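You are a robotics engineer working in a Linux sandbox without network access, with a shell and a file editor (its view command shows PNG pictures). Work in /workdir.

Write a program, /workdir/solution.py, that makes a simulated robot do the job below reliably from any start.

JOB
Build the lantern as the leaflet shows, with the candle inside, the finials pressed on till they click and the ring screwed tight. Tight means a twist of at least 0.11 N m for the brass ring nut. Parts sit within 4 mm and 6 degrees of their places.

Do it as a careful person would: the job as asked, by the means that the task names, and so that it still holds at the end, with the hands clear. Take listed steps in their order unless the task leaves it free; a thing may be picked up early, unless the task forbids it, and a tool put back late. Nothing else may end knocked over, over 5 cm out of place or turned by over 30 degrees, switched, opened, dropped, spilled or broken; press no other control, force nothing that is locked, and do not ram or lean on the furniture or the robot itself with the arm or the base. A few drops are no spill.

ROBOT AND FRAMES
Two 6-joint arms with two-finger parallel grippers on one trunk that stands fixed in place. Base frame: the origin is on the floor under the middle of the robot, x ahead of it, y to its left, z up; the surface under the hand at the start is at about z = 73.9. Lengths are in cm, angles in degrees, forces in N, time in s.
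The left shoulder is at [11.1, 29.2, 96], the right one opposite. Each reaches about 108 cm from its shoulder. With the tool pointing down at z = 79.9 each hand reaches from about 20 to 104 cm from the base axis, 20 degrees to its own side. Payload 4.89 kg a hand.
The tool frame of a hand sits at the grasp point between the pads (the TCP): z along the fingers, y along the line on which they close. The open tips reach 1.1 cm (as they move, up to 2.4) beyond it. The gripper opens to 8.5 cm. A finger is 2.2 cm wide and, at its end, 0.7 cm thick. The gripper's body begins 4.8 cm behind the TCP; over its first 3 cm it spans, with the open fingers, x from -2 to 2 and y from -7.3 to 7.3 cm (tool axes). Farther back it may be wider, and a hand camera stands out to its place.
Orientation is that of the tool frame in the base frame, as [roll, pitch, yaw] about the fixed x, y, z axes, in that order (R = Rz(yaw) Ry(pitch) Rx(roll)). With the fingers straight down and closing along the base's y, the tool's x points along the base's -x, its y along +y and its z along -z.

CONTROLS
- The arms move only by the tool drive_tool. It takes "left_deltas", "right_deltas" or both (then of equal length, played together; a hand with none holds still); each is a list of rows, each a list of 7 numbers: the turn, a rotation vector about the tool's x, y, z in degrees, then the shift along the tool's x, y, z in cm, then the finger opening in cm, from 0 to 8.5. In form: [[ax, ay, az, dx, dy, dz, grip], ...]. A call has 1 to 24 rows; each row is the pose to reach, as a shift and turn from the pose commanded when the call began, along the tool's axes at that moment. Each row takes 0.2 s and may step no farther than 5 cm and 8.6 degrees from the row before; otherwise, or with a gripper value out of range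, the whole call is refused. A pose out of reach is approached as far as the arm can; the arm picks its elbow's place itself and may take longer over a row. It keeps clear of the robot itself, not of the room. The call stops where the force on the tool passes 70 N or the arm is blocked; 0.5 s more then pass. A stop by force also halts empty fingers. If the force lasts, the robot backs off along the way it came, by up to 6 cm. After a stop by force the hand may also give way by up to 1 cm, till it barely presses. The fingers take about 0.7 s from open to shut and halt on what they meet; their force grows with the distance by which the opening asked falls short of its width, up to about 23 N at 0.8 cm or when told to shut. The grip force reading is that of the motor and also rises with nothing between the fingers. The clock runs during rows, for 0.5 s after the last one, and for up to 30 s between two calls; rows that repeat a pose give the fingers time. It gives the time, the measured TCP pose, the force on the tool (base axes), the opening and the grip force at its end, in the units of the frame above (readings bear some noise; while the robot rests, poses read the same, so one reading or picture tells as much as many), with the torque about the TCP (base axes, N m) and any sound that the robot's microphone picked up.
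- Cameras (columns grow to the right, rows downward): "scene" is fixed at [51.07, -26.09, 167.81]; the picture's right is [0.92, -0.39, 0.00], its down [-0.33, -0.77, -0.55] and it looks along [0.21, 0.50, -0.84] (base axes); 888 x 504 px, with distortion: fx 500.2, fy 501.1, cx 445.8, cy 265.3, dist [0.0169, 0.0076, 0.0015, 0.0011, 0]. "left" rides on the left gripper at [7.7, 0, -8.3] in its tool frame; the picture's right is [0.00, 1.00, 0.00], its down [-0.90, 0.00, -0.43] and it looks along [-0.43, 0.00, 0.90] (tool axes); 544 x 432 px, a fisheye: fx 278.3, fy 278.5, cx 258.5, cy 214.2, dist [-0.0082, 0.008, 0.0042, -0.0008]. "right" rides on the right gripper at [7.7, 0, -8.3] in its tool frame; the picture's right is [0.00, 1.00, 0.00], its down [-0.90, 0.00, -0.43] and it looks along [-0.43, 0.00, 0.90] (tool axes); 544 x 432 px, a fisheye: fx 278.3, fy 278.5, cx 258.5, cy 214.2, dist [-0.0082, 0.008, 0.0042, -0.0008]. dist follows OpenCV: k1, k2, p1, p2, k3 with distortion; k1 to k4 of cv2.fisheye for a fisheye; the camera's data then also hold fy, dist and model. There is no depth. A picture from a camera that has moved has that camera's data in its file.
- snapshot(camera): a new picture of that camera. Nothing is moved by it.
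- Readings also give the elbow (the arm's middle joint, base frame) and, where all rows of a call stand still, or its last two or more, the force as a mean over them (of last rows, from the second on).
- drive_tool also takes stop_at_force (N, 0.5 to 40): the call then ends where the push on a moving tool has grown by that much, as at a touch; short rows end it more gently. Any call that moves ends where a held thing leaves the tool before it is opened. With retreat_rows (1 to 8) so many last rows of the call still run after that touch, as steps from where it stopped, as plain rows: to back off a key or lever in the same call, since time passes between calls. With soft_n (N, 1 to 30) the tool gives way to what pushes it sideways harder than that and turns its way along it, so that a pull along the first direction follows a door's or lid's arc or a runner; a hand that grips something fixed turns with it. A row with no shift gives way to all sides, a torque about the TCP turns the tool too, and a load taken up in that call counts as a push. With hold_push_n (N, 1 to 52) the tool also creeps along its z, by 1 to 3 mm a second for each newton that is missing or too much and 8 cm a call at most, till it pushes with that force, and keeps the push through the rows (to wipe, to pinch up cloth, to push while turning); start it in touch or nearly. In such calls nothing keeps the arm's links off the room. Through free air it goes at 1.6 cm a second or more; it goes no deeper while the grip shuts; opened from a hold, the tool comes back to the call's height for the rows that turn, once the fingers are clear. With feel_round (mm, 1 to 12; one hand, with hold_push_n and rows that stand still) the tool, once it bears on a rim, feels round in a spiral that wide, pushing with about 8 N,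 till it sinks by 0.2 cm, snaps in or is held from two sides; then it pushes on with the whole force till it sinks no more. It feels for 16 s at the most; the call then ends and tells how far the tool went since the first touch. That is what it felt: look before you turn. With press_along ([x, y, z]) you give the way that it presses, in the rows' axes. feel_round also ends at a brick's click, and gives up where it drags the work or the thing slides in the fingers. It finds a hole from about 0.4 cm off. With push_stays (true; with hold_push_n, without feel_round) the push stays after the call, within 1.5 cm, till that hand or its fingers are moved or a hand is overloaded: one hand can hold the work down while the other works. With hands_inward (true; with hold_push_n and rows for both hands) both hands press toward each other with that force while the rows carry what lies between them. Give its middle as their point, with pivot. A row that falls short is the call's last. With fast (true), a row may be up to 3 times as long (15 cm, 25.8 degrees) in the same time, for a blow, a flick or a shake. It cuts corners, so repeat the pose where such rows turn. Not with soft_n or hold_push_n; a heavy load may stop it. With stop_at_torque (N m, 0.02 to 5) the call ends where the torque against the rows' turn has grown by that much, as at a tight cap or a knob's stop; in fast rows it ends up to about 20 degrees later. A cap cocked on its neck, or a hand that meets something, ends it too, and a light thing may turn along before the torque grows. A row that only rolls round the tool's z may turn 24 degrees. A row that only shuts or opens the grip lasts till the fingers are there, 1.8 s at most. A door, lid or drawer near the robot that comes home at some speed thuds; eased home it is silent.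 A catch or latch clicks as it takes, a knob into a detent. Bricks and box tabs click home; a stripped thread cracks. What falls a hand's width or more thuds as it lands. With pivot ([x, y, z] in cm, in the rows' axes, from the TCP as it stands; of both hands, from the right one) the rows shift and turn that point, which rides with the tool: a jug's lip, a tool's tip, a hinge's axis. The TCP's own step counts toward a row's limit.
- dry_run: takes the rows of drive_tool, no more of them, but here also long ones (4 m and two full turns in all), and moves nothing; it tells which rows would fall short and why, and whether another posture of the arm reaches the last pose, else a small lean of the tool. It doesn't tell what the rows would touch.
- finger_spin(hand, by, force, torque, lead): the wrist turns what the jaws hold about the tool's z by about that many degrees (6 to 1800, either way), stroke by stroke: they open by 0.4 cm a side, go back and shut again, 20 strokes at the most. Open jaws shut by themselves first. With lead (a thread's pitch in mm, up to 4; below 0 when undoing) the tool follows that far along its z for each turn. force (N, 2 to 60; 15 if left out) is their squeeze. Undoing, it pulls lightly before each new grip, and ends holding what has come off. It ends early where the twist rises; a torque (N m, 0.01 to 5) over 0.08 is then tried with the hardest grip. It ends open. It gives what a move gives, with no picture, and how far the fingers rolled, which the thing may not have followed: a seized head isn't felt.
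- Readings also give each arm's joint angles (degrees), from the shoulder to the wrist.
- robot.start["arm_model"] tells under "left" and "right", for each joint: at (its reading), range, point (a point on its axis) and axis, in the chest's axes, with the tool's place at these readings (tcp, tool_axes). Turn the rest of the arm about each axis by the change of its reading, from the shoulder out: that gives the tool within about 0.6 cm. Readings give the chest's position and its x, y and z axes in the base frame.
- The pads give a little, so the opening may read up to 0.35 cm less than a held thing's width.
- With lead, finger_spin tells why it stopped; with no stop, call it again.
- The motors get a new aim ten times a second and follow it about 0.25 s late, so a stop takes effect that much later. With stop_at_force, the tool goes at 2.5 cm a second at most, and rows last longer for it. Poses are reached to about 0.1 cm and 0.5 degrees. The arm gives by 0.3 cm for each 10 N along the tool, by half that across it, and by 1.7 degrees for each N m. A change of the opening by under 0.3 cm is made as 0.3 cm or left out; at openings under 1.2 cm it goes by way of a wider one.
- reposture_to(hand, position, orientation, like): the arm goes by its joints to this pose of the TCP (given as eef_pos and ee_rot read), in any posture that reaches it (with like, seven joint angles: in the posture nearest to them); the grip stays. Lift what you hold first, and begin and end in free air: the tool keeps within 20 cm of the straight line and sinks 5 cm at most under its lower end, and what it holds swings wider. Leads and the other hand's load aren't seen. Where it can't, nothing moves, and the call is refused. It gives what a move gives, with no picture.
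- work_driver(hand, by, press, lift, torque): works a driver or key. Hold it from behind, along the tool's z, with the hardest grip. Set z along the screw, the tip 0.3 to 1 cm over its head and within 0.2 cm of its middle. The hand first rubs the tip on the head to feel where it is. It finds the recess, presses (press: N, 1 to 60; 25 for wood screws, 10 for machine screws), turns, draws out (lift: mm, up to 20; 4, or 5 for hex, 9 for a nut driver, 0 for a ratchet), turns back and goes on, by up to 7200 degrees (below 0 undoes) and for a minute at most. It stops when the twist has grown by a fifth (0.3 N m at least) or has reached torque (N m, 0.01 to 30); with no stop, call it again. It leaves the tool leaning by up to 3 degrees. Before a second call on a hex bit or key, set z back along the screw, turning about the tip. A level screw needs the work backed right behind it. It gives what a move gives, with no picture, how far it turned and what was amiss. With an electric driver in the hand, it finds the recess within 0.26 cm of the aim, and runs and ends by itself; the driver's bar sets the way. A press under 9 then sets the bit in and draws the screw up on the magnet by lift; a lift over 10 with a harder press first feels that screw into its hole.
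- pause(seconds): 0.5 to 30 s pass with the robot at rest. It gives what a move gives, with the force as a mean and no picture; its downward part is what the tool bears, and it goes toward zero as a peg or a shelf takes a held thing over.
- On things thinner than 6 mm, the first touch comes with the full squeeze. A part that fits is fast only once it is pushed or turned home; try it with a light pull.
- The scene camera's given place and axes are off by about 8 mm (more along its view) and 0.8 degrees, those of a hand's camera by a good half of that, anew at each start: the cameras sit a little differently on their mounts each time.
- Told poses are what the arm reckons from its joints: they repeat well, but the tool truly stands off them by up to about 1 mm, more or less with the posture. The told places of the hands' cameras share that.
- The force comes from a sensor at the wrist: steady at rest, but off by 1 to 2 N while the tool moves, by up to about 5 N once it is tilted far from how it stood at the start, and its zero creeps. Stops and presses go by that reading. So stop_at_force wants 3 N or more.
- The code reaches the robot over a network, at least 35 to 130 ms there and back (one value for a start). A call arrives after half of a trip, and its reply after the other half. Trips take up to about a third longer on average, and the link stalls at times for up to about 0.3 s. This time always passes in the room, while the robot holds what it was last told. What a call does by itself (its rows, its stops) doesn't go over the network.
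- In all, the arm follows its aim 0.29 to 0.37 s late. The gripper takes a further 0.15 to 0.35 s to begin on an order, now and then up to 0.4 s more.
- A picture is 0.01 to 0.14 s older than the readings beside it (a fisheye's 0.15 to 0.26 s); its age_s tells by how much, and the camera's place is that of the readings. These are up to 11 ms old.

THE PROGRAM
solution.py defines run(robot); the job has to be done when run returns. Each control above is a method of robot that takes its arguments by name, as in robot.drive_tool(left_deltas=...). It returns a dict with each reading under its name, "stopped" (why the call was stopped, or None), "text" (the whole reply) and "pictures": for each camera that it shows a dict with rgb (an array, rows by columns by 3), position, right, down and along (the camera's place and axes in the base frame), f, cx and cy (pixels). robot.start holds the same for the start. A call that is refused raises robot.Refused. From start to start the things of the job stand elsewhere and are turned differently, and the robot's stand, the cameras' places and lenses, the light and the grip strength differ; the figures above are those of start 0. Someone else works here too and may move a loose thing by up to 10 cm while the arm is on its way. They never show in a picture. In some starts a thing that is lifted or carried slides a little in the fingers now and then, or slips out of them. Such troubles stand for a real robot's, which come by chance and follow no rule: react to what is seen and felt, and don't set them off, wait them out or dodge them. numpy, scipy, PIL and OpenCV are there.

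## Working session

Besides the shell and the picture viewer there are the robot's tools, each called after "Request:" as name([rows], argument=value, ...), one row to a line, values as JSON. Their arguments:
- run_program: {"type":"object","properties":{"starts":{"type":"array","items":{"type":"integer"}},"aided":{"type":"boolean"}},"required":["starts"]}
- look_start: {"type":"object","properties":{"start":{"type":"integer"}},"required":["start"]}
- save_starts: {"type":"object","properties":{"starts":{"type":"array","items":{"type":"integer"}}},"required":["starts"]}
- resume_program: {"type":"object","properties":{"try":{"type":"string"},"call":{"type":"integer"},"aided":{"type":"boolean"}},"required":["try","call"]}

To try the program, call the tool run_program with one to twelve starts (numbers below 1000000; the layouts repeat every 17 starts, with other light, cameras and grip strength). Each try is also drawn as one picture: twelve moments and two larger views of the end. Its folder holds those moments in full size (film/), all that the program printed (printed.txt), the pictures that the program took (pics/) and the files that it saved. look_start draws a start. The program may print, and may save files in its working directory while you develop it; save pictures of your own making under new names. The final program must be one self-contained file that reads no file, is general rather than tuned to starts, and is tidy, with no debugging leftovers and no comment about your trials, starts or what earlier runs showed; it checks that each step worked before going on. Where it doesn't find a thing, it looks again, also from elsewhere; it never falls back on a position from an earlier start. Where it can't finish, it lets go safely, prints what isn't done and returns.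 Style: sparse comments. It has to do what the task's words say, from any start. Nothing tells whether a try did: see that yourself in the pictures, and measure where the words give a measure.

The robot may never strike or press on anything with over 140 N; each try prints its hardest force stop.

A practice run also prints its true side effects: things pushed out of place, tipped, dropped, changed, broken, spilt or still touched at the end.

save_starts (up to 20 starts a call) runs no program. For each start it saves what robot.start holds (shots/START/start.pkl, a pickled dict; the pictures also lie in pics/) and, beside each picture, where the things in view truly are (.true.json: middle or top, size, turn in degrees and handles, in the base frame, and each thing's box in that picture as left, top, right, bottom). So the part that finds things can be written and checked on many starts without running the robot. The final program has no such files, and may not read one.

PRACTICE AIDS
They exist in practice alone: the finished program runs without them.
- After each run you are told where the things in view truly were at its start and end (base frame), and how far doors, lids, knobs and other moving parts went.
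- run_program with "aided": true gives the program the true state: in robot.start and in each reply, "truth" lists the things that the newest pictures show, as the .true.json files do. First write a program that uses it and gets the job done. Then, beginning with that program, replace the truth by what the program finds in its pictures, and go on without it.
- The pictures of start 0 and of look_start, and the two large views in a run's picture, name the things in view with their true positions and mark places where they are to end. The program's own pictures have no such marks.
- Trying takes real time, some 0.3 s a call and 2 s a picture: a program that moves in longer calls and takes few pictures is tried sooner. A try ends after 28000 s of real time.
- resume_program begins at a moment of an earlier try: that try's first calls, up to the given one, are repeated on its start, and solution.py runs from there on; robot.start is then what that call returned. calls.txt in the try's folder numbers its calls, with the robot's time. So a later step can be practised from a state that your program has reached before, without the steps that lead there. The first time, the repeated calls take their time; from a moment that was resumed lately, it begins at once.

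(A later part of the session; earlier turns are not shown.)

View /workdir/v/end069_film.png

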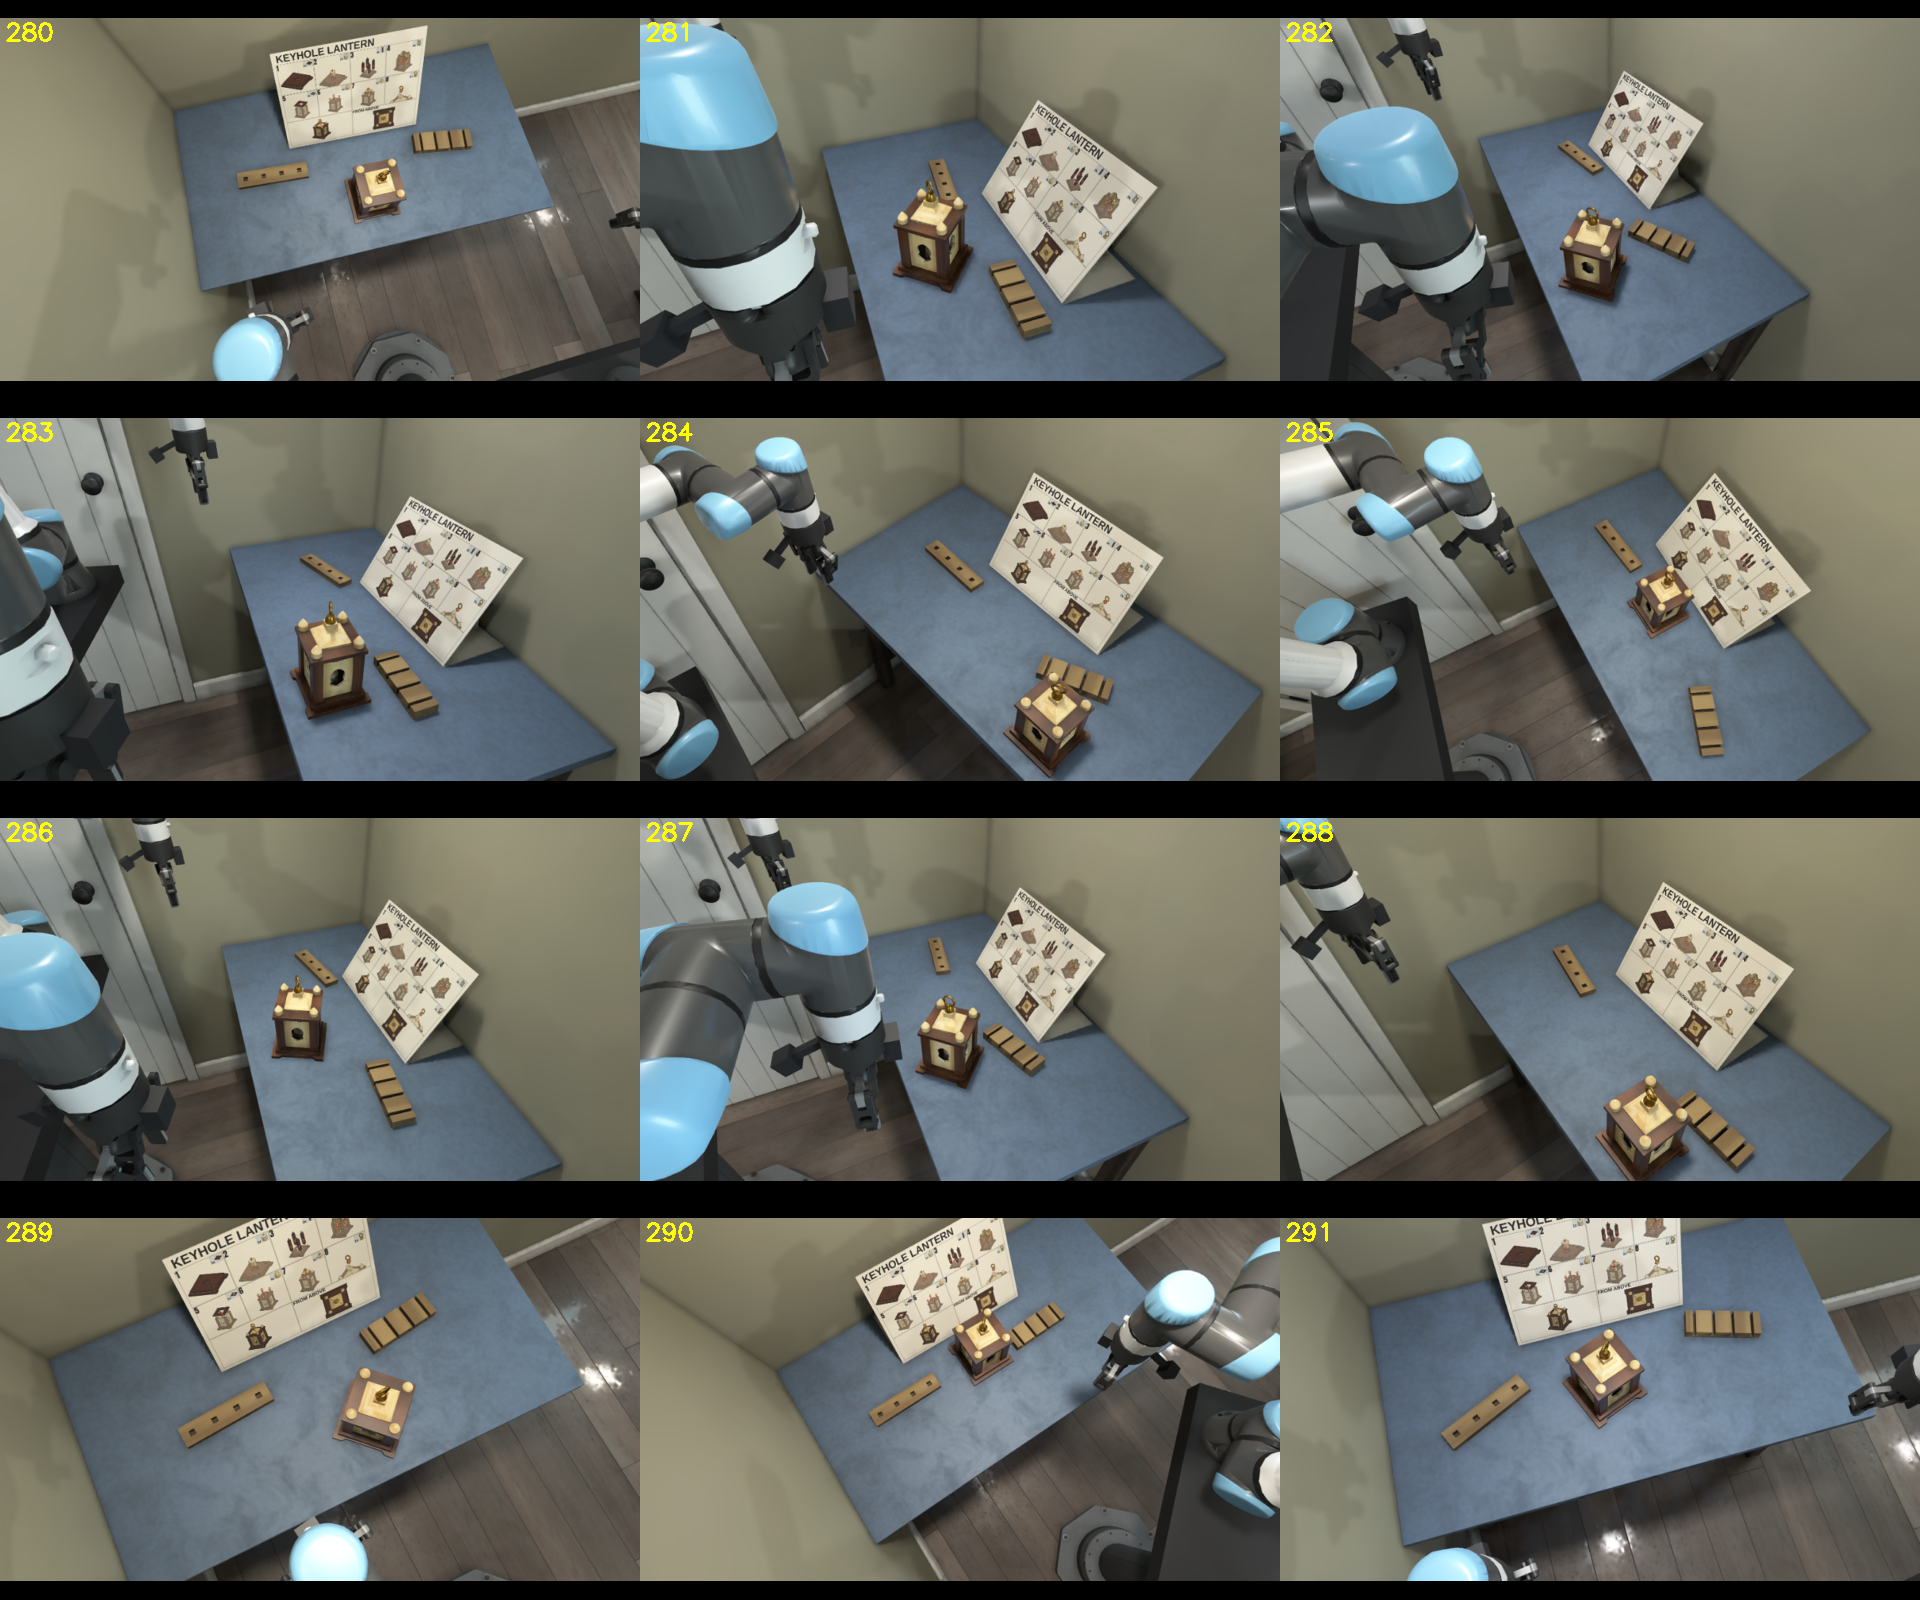

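View /workdir/v/end069_hand.png

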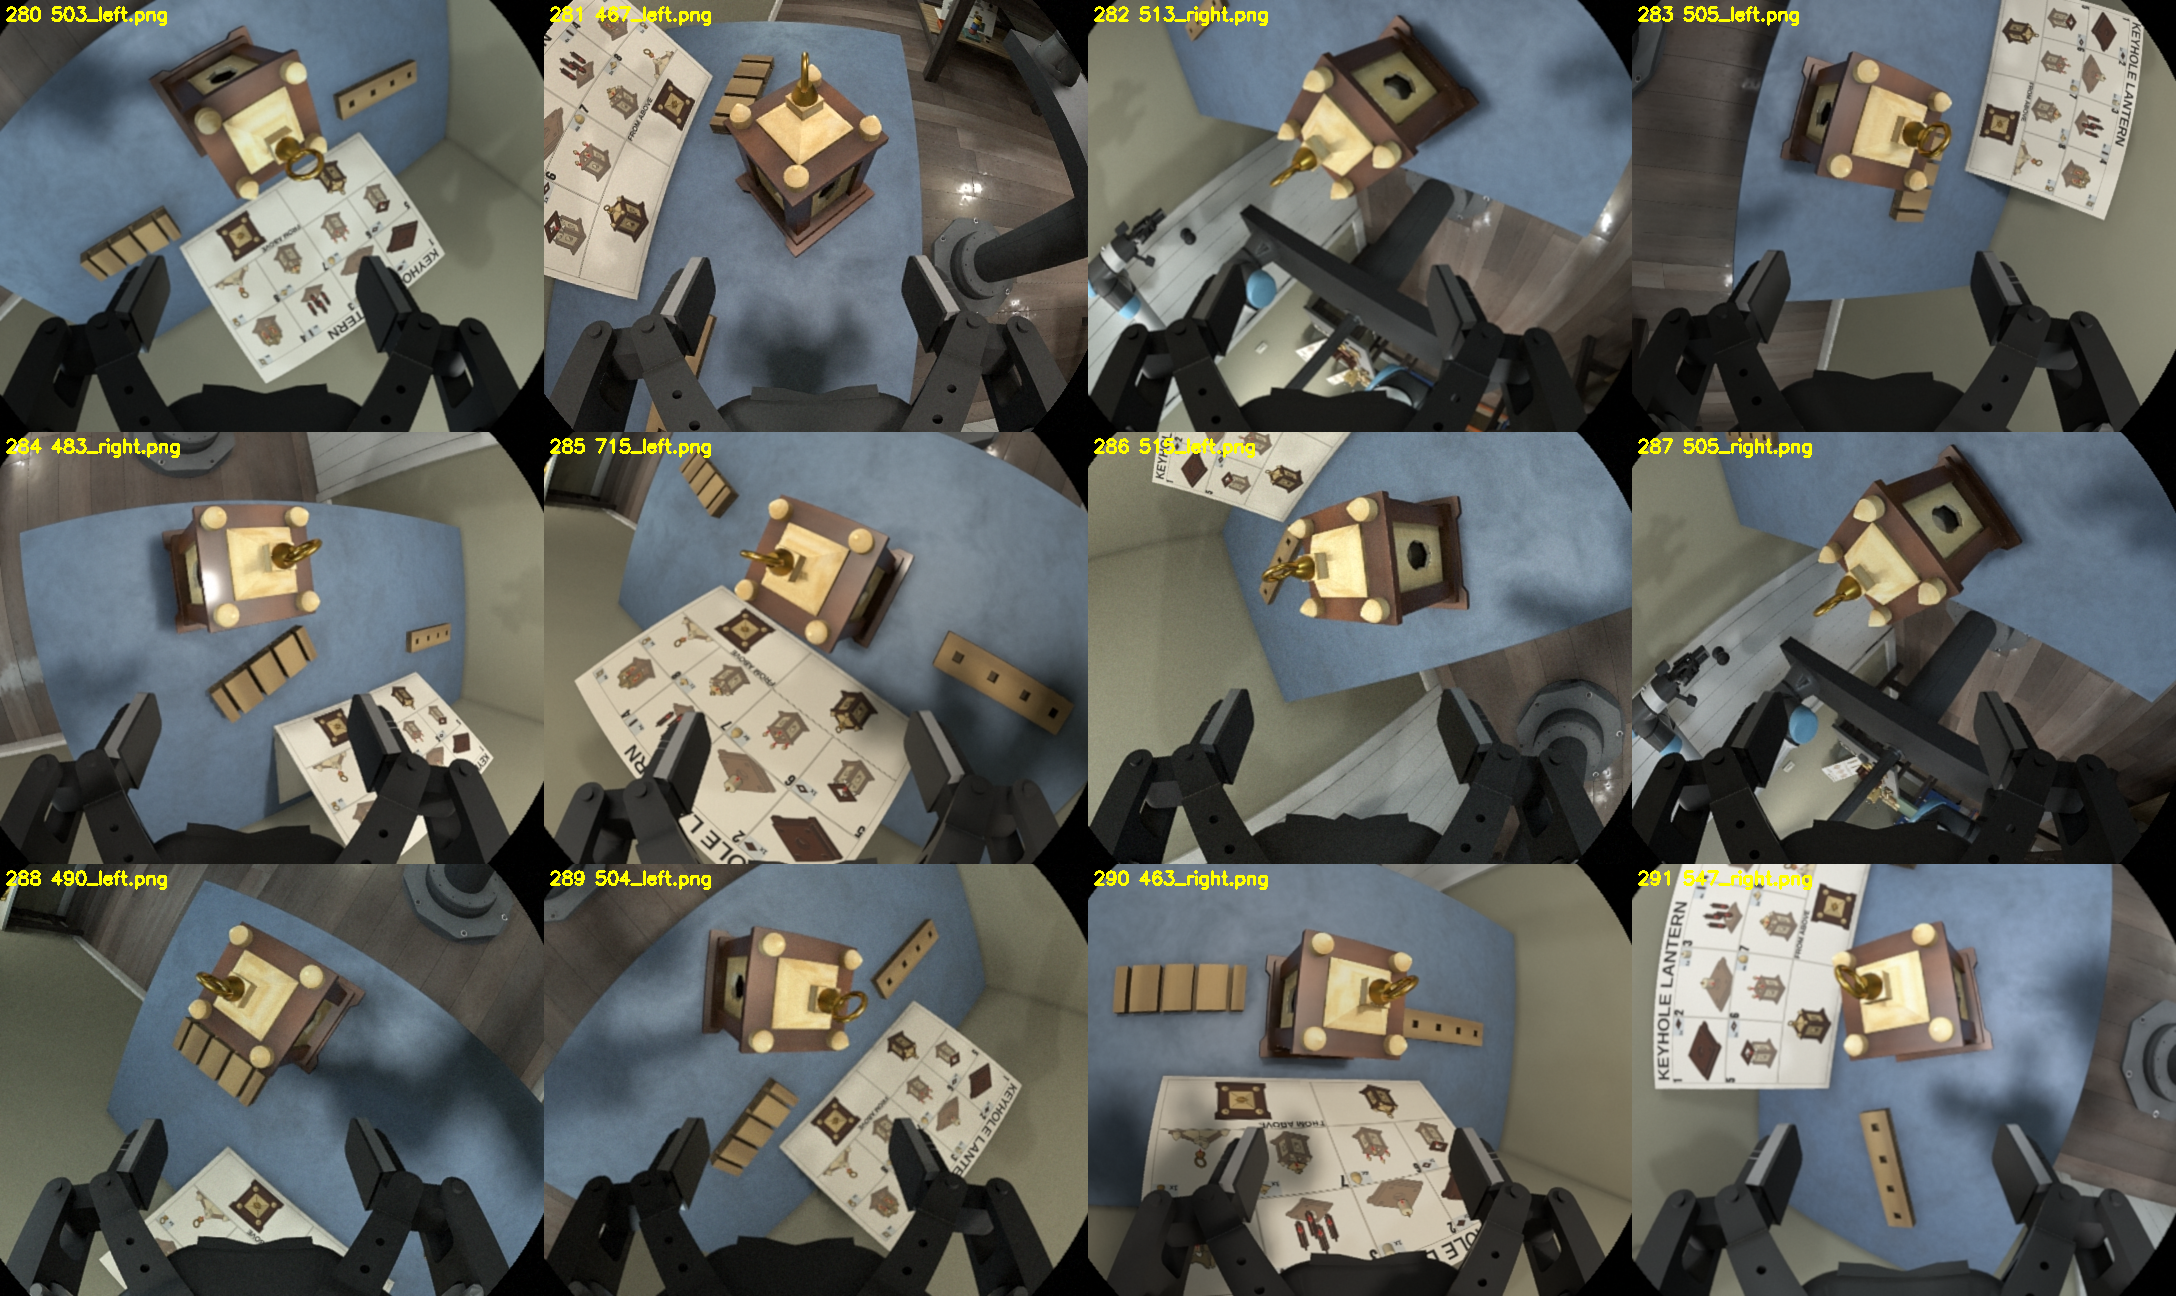

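```bash
cd /workdir && python3 - <<'E'
import glob,cv2,numpy as np
rows=[]
for s in (280,285,288):
    d=f'runs/069_start{s}'
    ps=[p for p in sorted(glob.glob(d+'/pics/*.png')) if 'scene' not in p]
    print(s,len(ps))
    n=len(ps)
    idx=np.linspace(n*.45,n*.88,14).astype(int)
    ims=[]
    for i in idx:
        im=cv2.resize(cv2.imread(ps[i]),(300,238),interpolation=cv2.INTER_AREA)
        cv2.putText(im,f'{s} '+ps[i].split('/')[-1][:-4],(3,14),0,.45,(0,255,255),1);ims.append(im)
    rows+= [np.hstack(ims[:7]),np.hstack(ims[7:])]
cv2.imwrite('v/candle069.png',np.vstack(rows))
E
tail -22 runs/069_start280/calls.txt | cut -c1-260; sed -n 2005,2065p solution.py
```

```text
280 83
285 146
288 88
433 1041.8 s drive_tool
434 1043.7 s drive_tool
435 1045.6 s drive_tool
436 1047.6 s drive_tool
437 1049.5 s drive_tool
438 1051.5 s drive_tool
439 1053.4 s drive_tool
440 1055.3 s drive_tool
441 1057.3 s drive_tool
442 1059.4 s drive_tool
443 1061.3 s drive_tool
444 1063.3 s drive_tool
445 1065.6 s drive_tool
446 1068.2 s drive_tool
447 1070.0 s drive_tool
448 1071.9 s drive_tool
449 1072.0 s snapshot
450 1075.2 s drive_tool
451 1075.3 s snapshot
452 1079.9 s drive_tool
453 1080.0 s snapshot
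454 1083.5 s drive_tool
            self.rise(hand, max(entry + 1.5 - short, 1.5))
        raise Failed(f"the {kind.name} does not go in")

    def thread(self, hand, mouth):
        """Starts the held panel in its grooves, leaning it the way that suits the arm; tells whether it went freely."""
        ways = [mouth @ T @ THREADING @ T @ self.load[hand].grip for T in HALVES]
        way = min(ways, key=lambda poses: np.minimum(strain(joints_for(hand, poses)), 20).sum())
        return not self.drive(hand, way, stop_at_force=4)

    def stays(self, hand, part):
        """Whether the part is seen in its seat, from where the hand is or else from around it."""
        others = self.bench.near(part.centre, 10, part)
        return (seated([self.snap(hand)], part, others)
                or seated(self.circle(part.centre, 26, 3, upright=35), part, others))

    def roll(self, hand, degrees, step, **options):
        steps = np.linspace(0, degrees, 2 + int(abs(degrees) / step))
        return self.drive(hand, self.tool(hand) @ turns(2, np.r_[steps[1] / 3, steps[1:]]), **options)

    def screw(self, hand, ring):
        """Runs the held ring down its stud in half turns, pressing so that the lantern stays put."""
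        start, slack = self.tool(hand), self.read(hand, "torque")[2]

        def rolled():
            return (turn_of(inv(start) @ self.tool(hand))[2] + 20) % 360 - 20

        def gets_tight():
            self.roll(hand, 2, 1, rest=2, hold_push_n=14)
            return self.read(hand, "torque")[2] - slack > TIGHT

        for strokes in range(50):
            if rolled() > 175:
                regrip = placed(start @ turn(z=rolled() - 180), np.r_[start[:2, 3], self.tool(hand)[2, 3]])
                self.jaws(hand, 5.0)
                self.roll(hand, -180, 22)
                self.line(hand, regrip)
                slack = self.read(hand, "torque")[2]
                if abs(self.jaws(hand, 0) - self.load[hand].hold.width) > 0.3:
                    raise Lost("the ring has come off its stud")
            elif self.roll(hand, 180 - rolled(), 9, hold_push_n=10, stop_at_torque=0.07):
                if any(gets_tight() for _ in range(25)):
                    break
        else:
            raise Failed("the ring does not get tight")
        if strokes < 8:
            self.call("finger_spin", hand=hand, by=-1080, lead=-PITCH)
            raise Failed("the ring went on askew")
        self.roll(hand, -4, 1, hold_push_n=3)  # back to the middle of the roof's play
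        ring.pose = ring.pose @ turn(z=-rolled())
        self.fastened.append(ring)

    def touch(self, part, points, depth):
        """Sets a finger's end on one of these points of a part; gives the hand and how far above the point it stops."""
        ways, end = leanings((0, 8, 16), 30, 15), [0, 0.35, fingertip(0)]
        poses = np.vstack([aimed(ways, end, point) for point in apply(part.pose, points)])
        options, lean = [], angle(poses[:, :3, 2], -UP)
        for hand in HANDS:
            q, above = joints_for(hand, poses), joints_for(hand, shift(z=3) @ poses)
            cost = effort(above, self.joints(hand)) + strain(above) + lean + 3 * (hand in self.parked)
            best = self.bench.space(hand, part).best(q, cost, fingers(0, 0).boxes)
            options += [(cost[k], hand, k) for k in itertools.islice(best, 1)]
```

View /workdir/v/candle069.png

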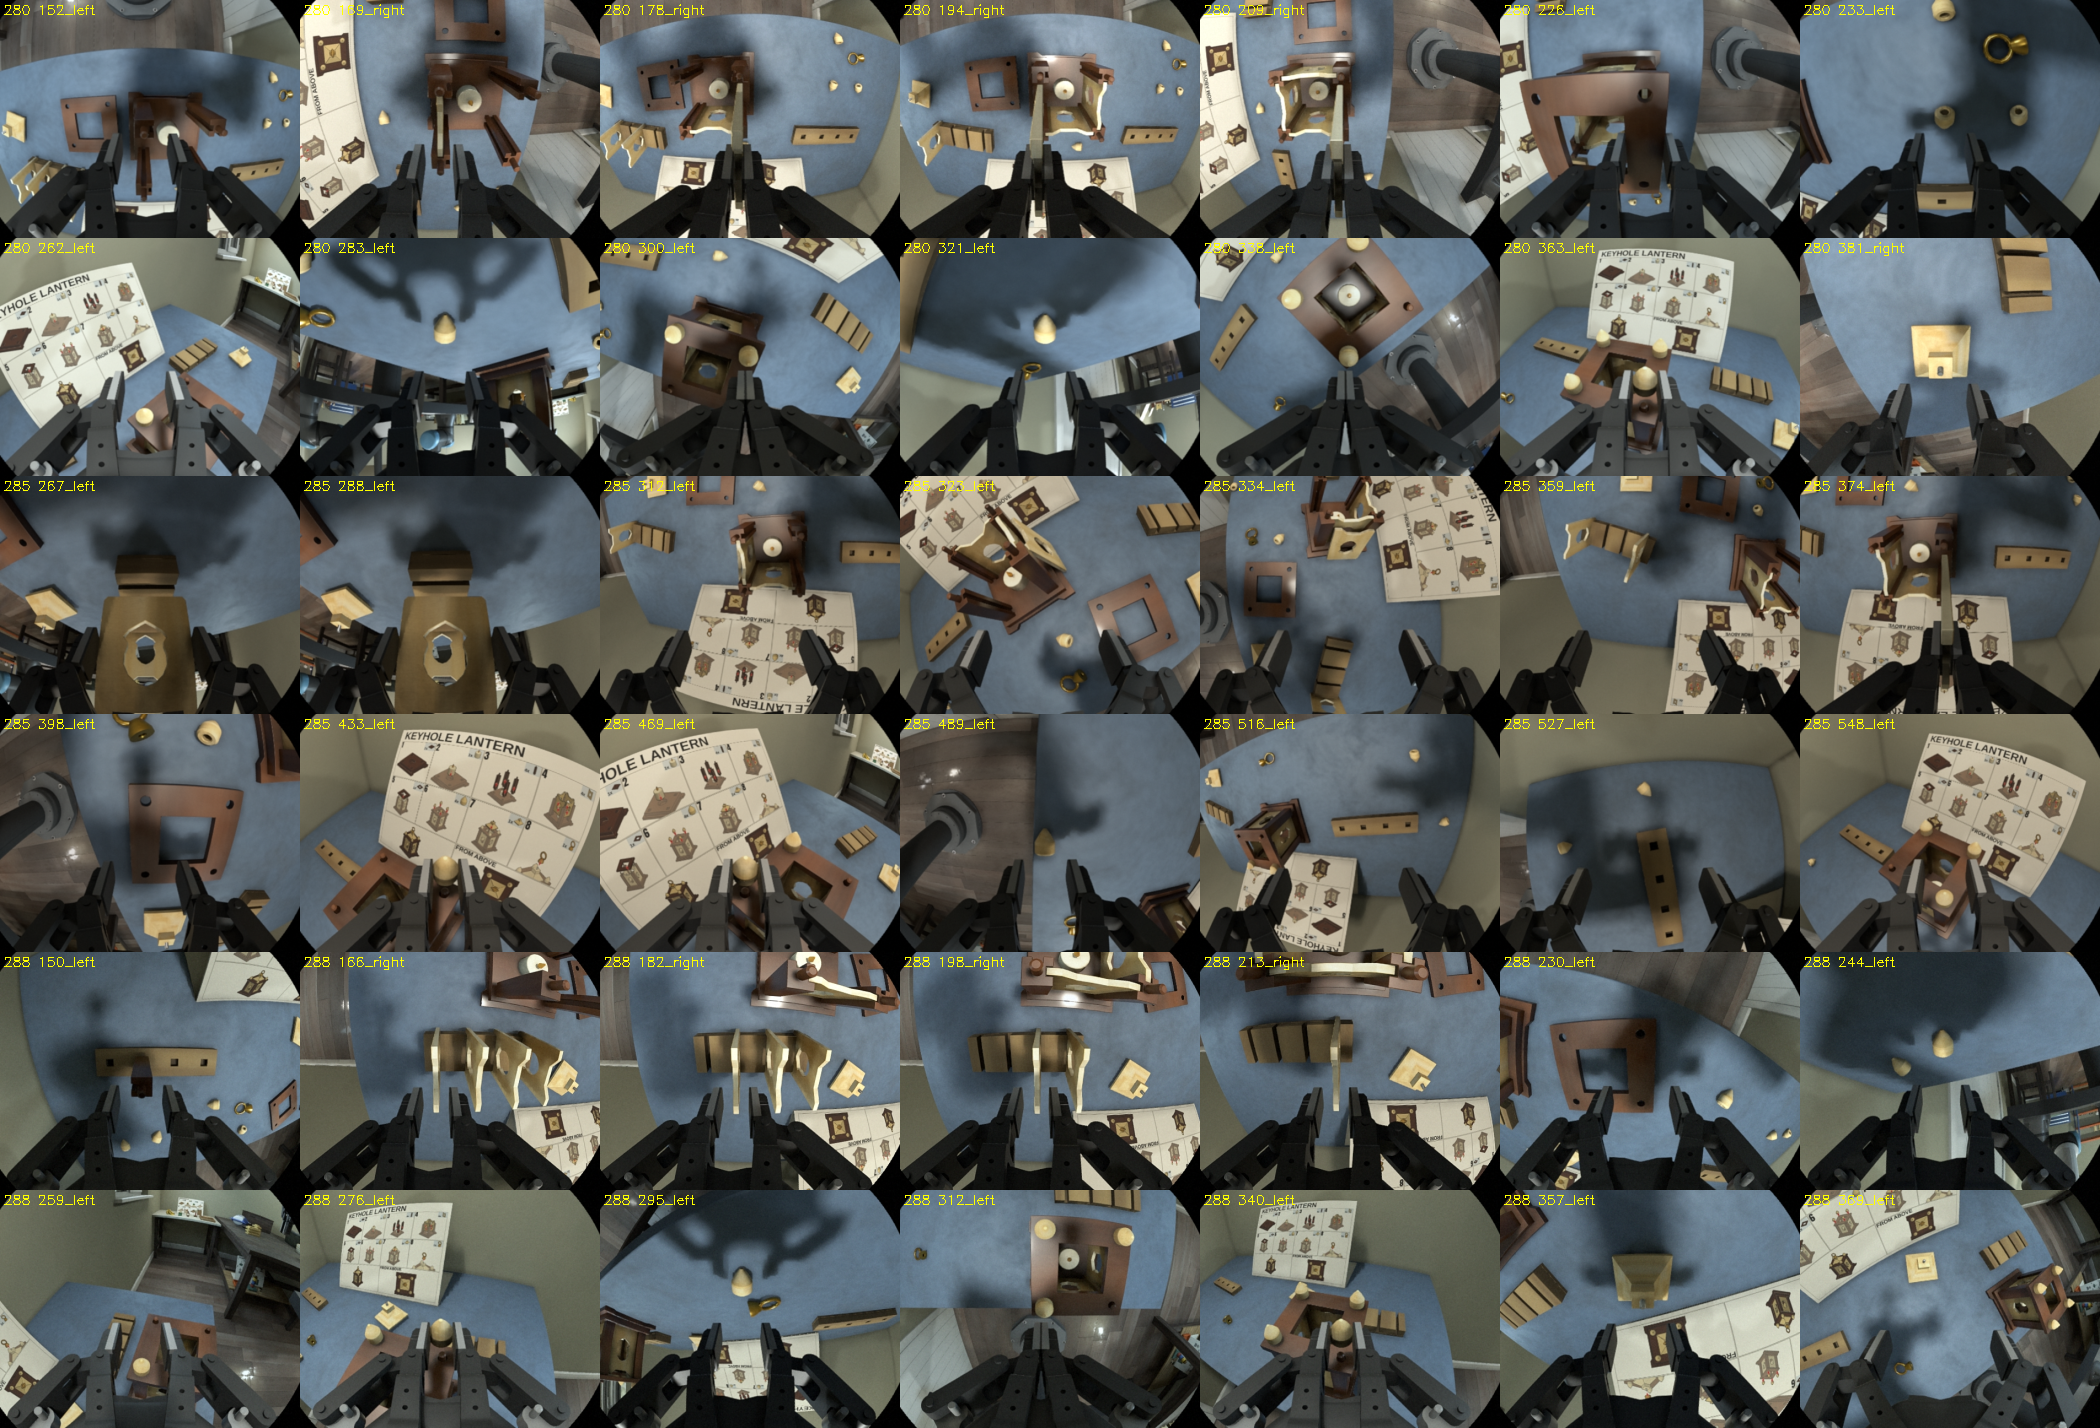

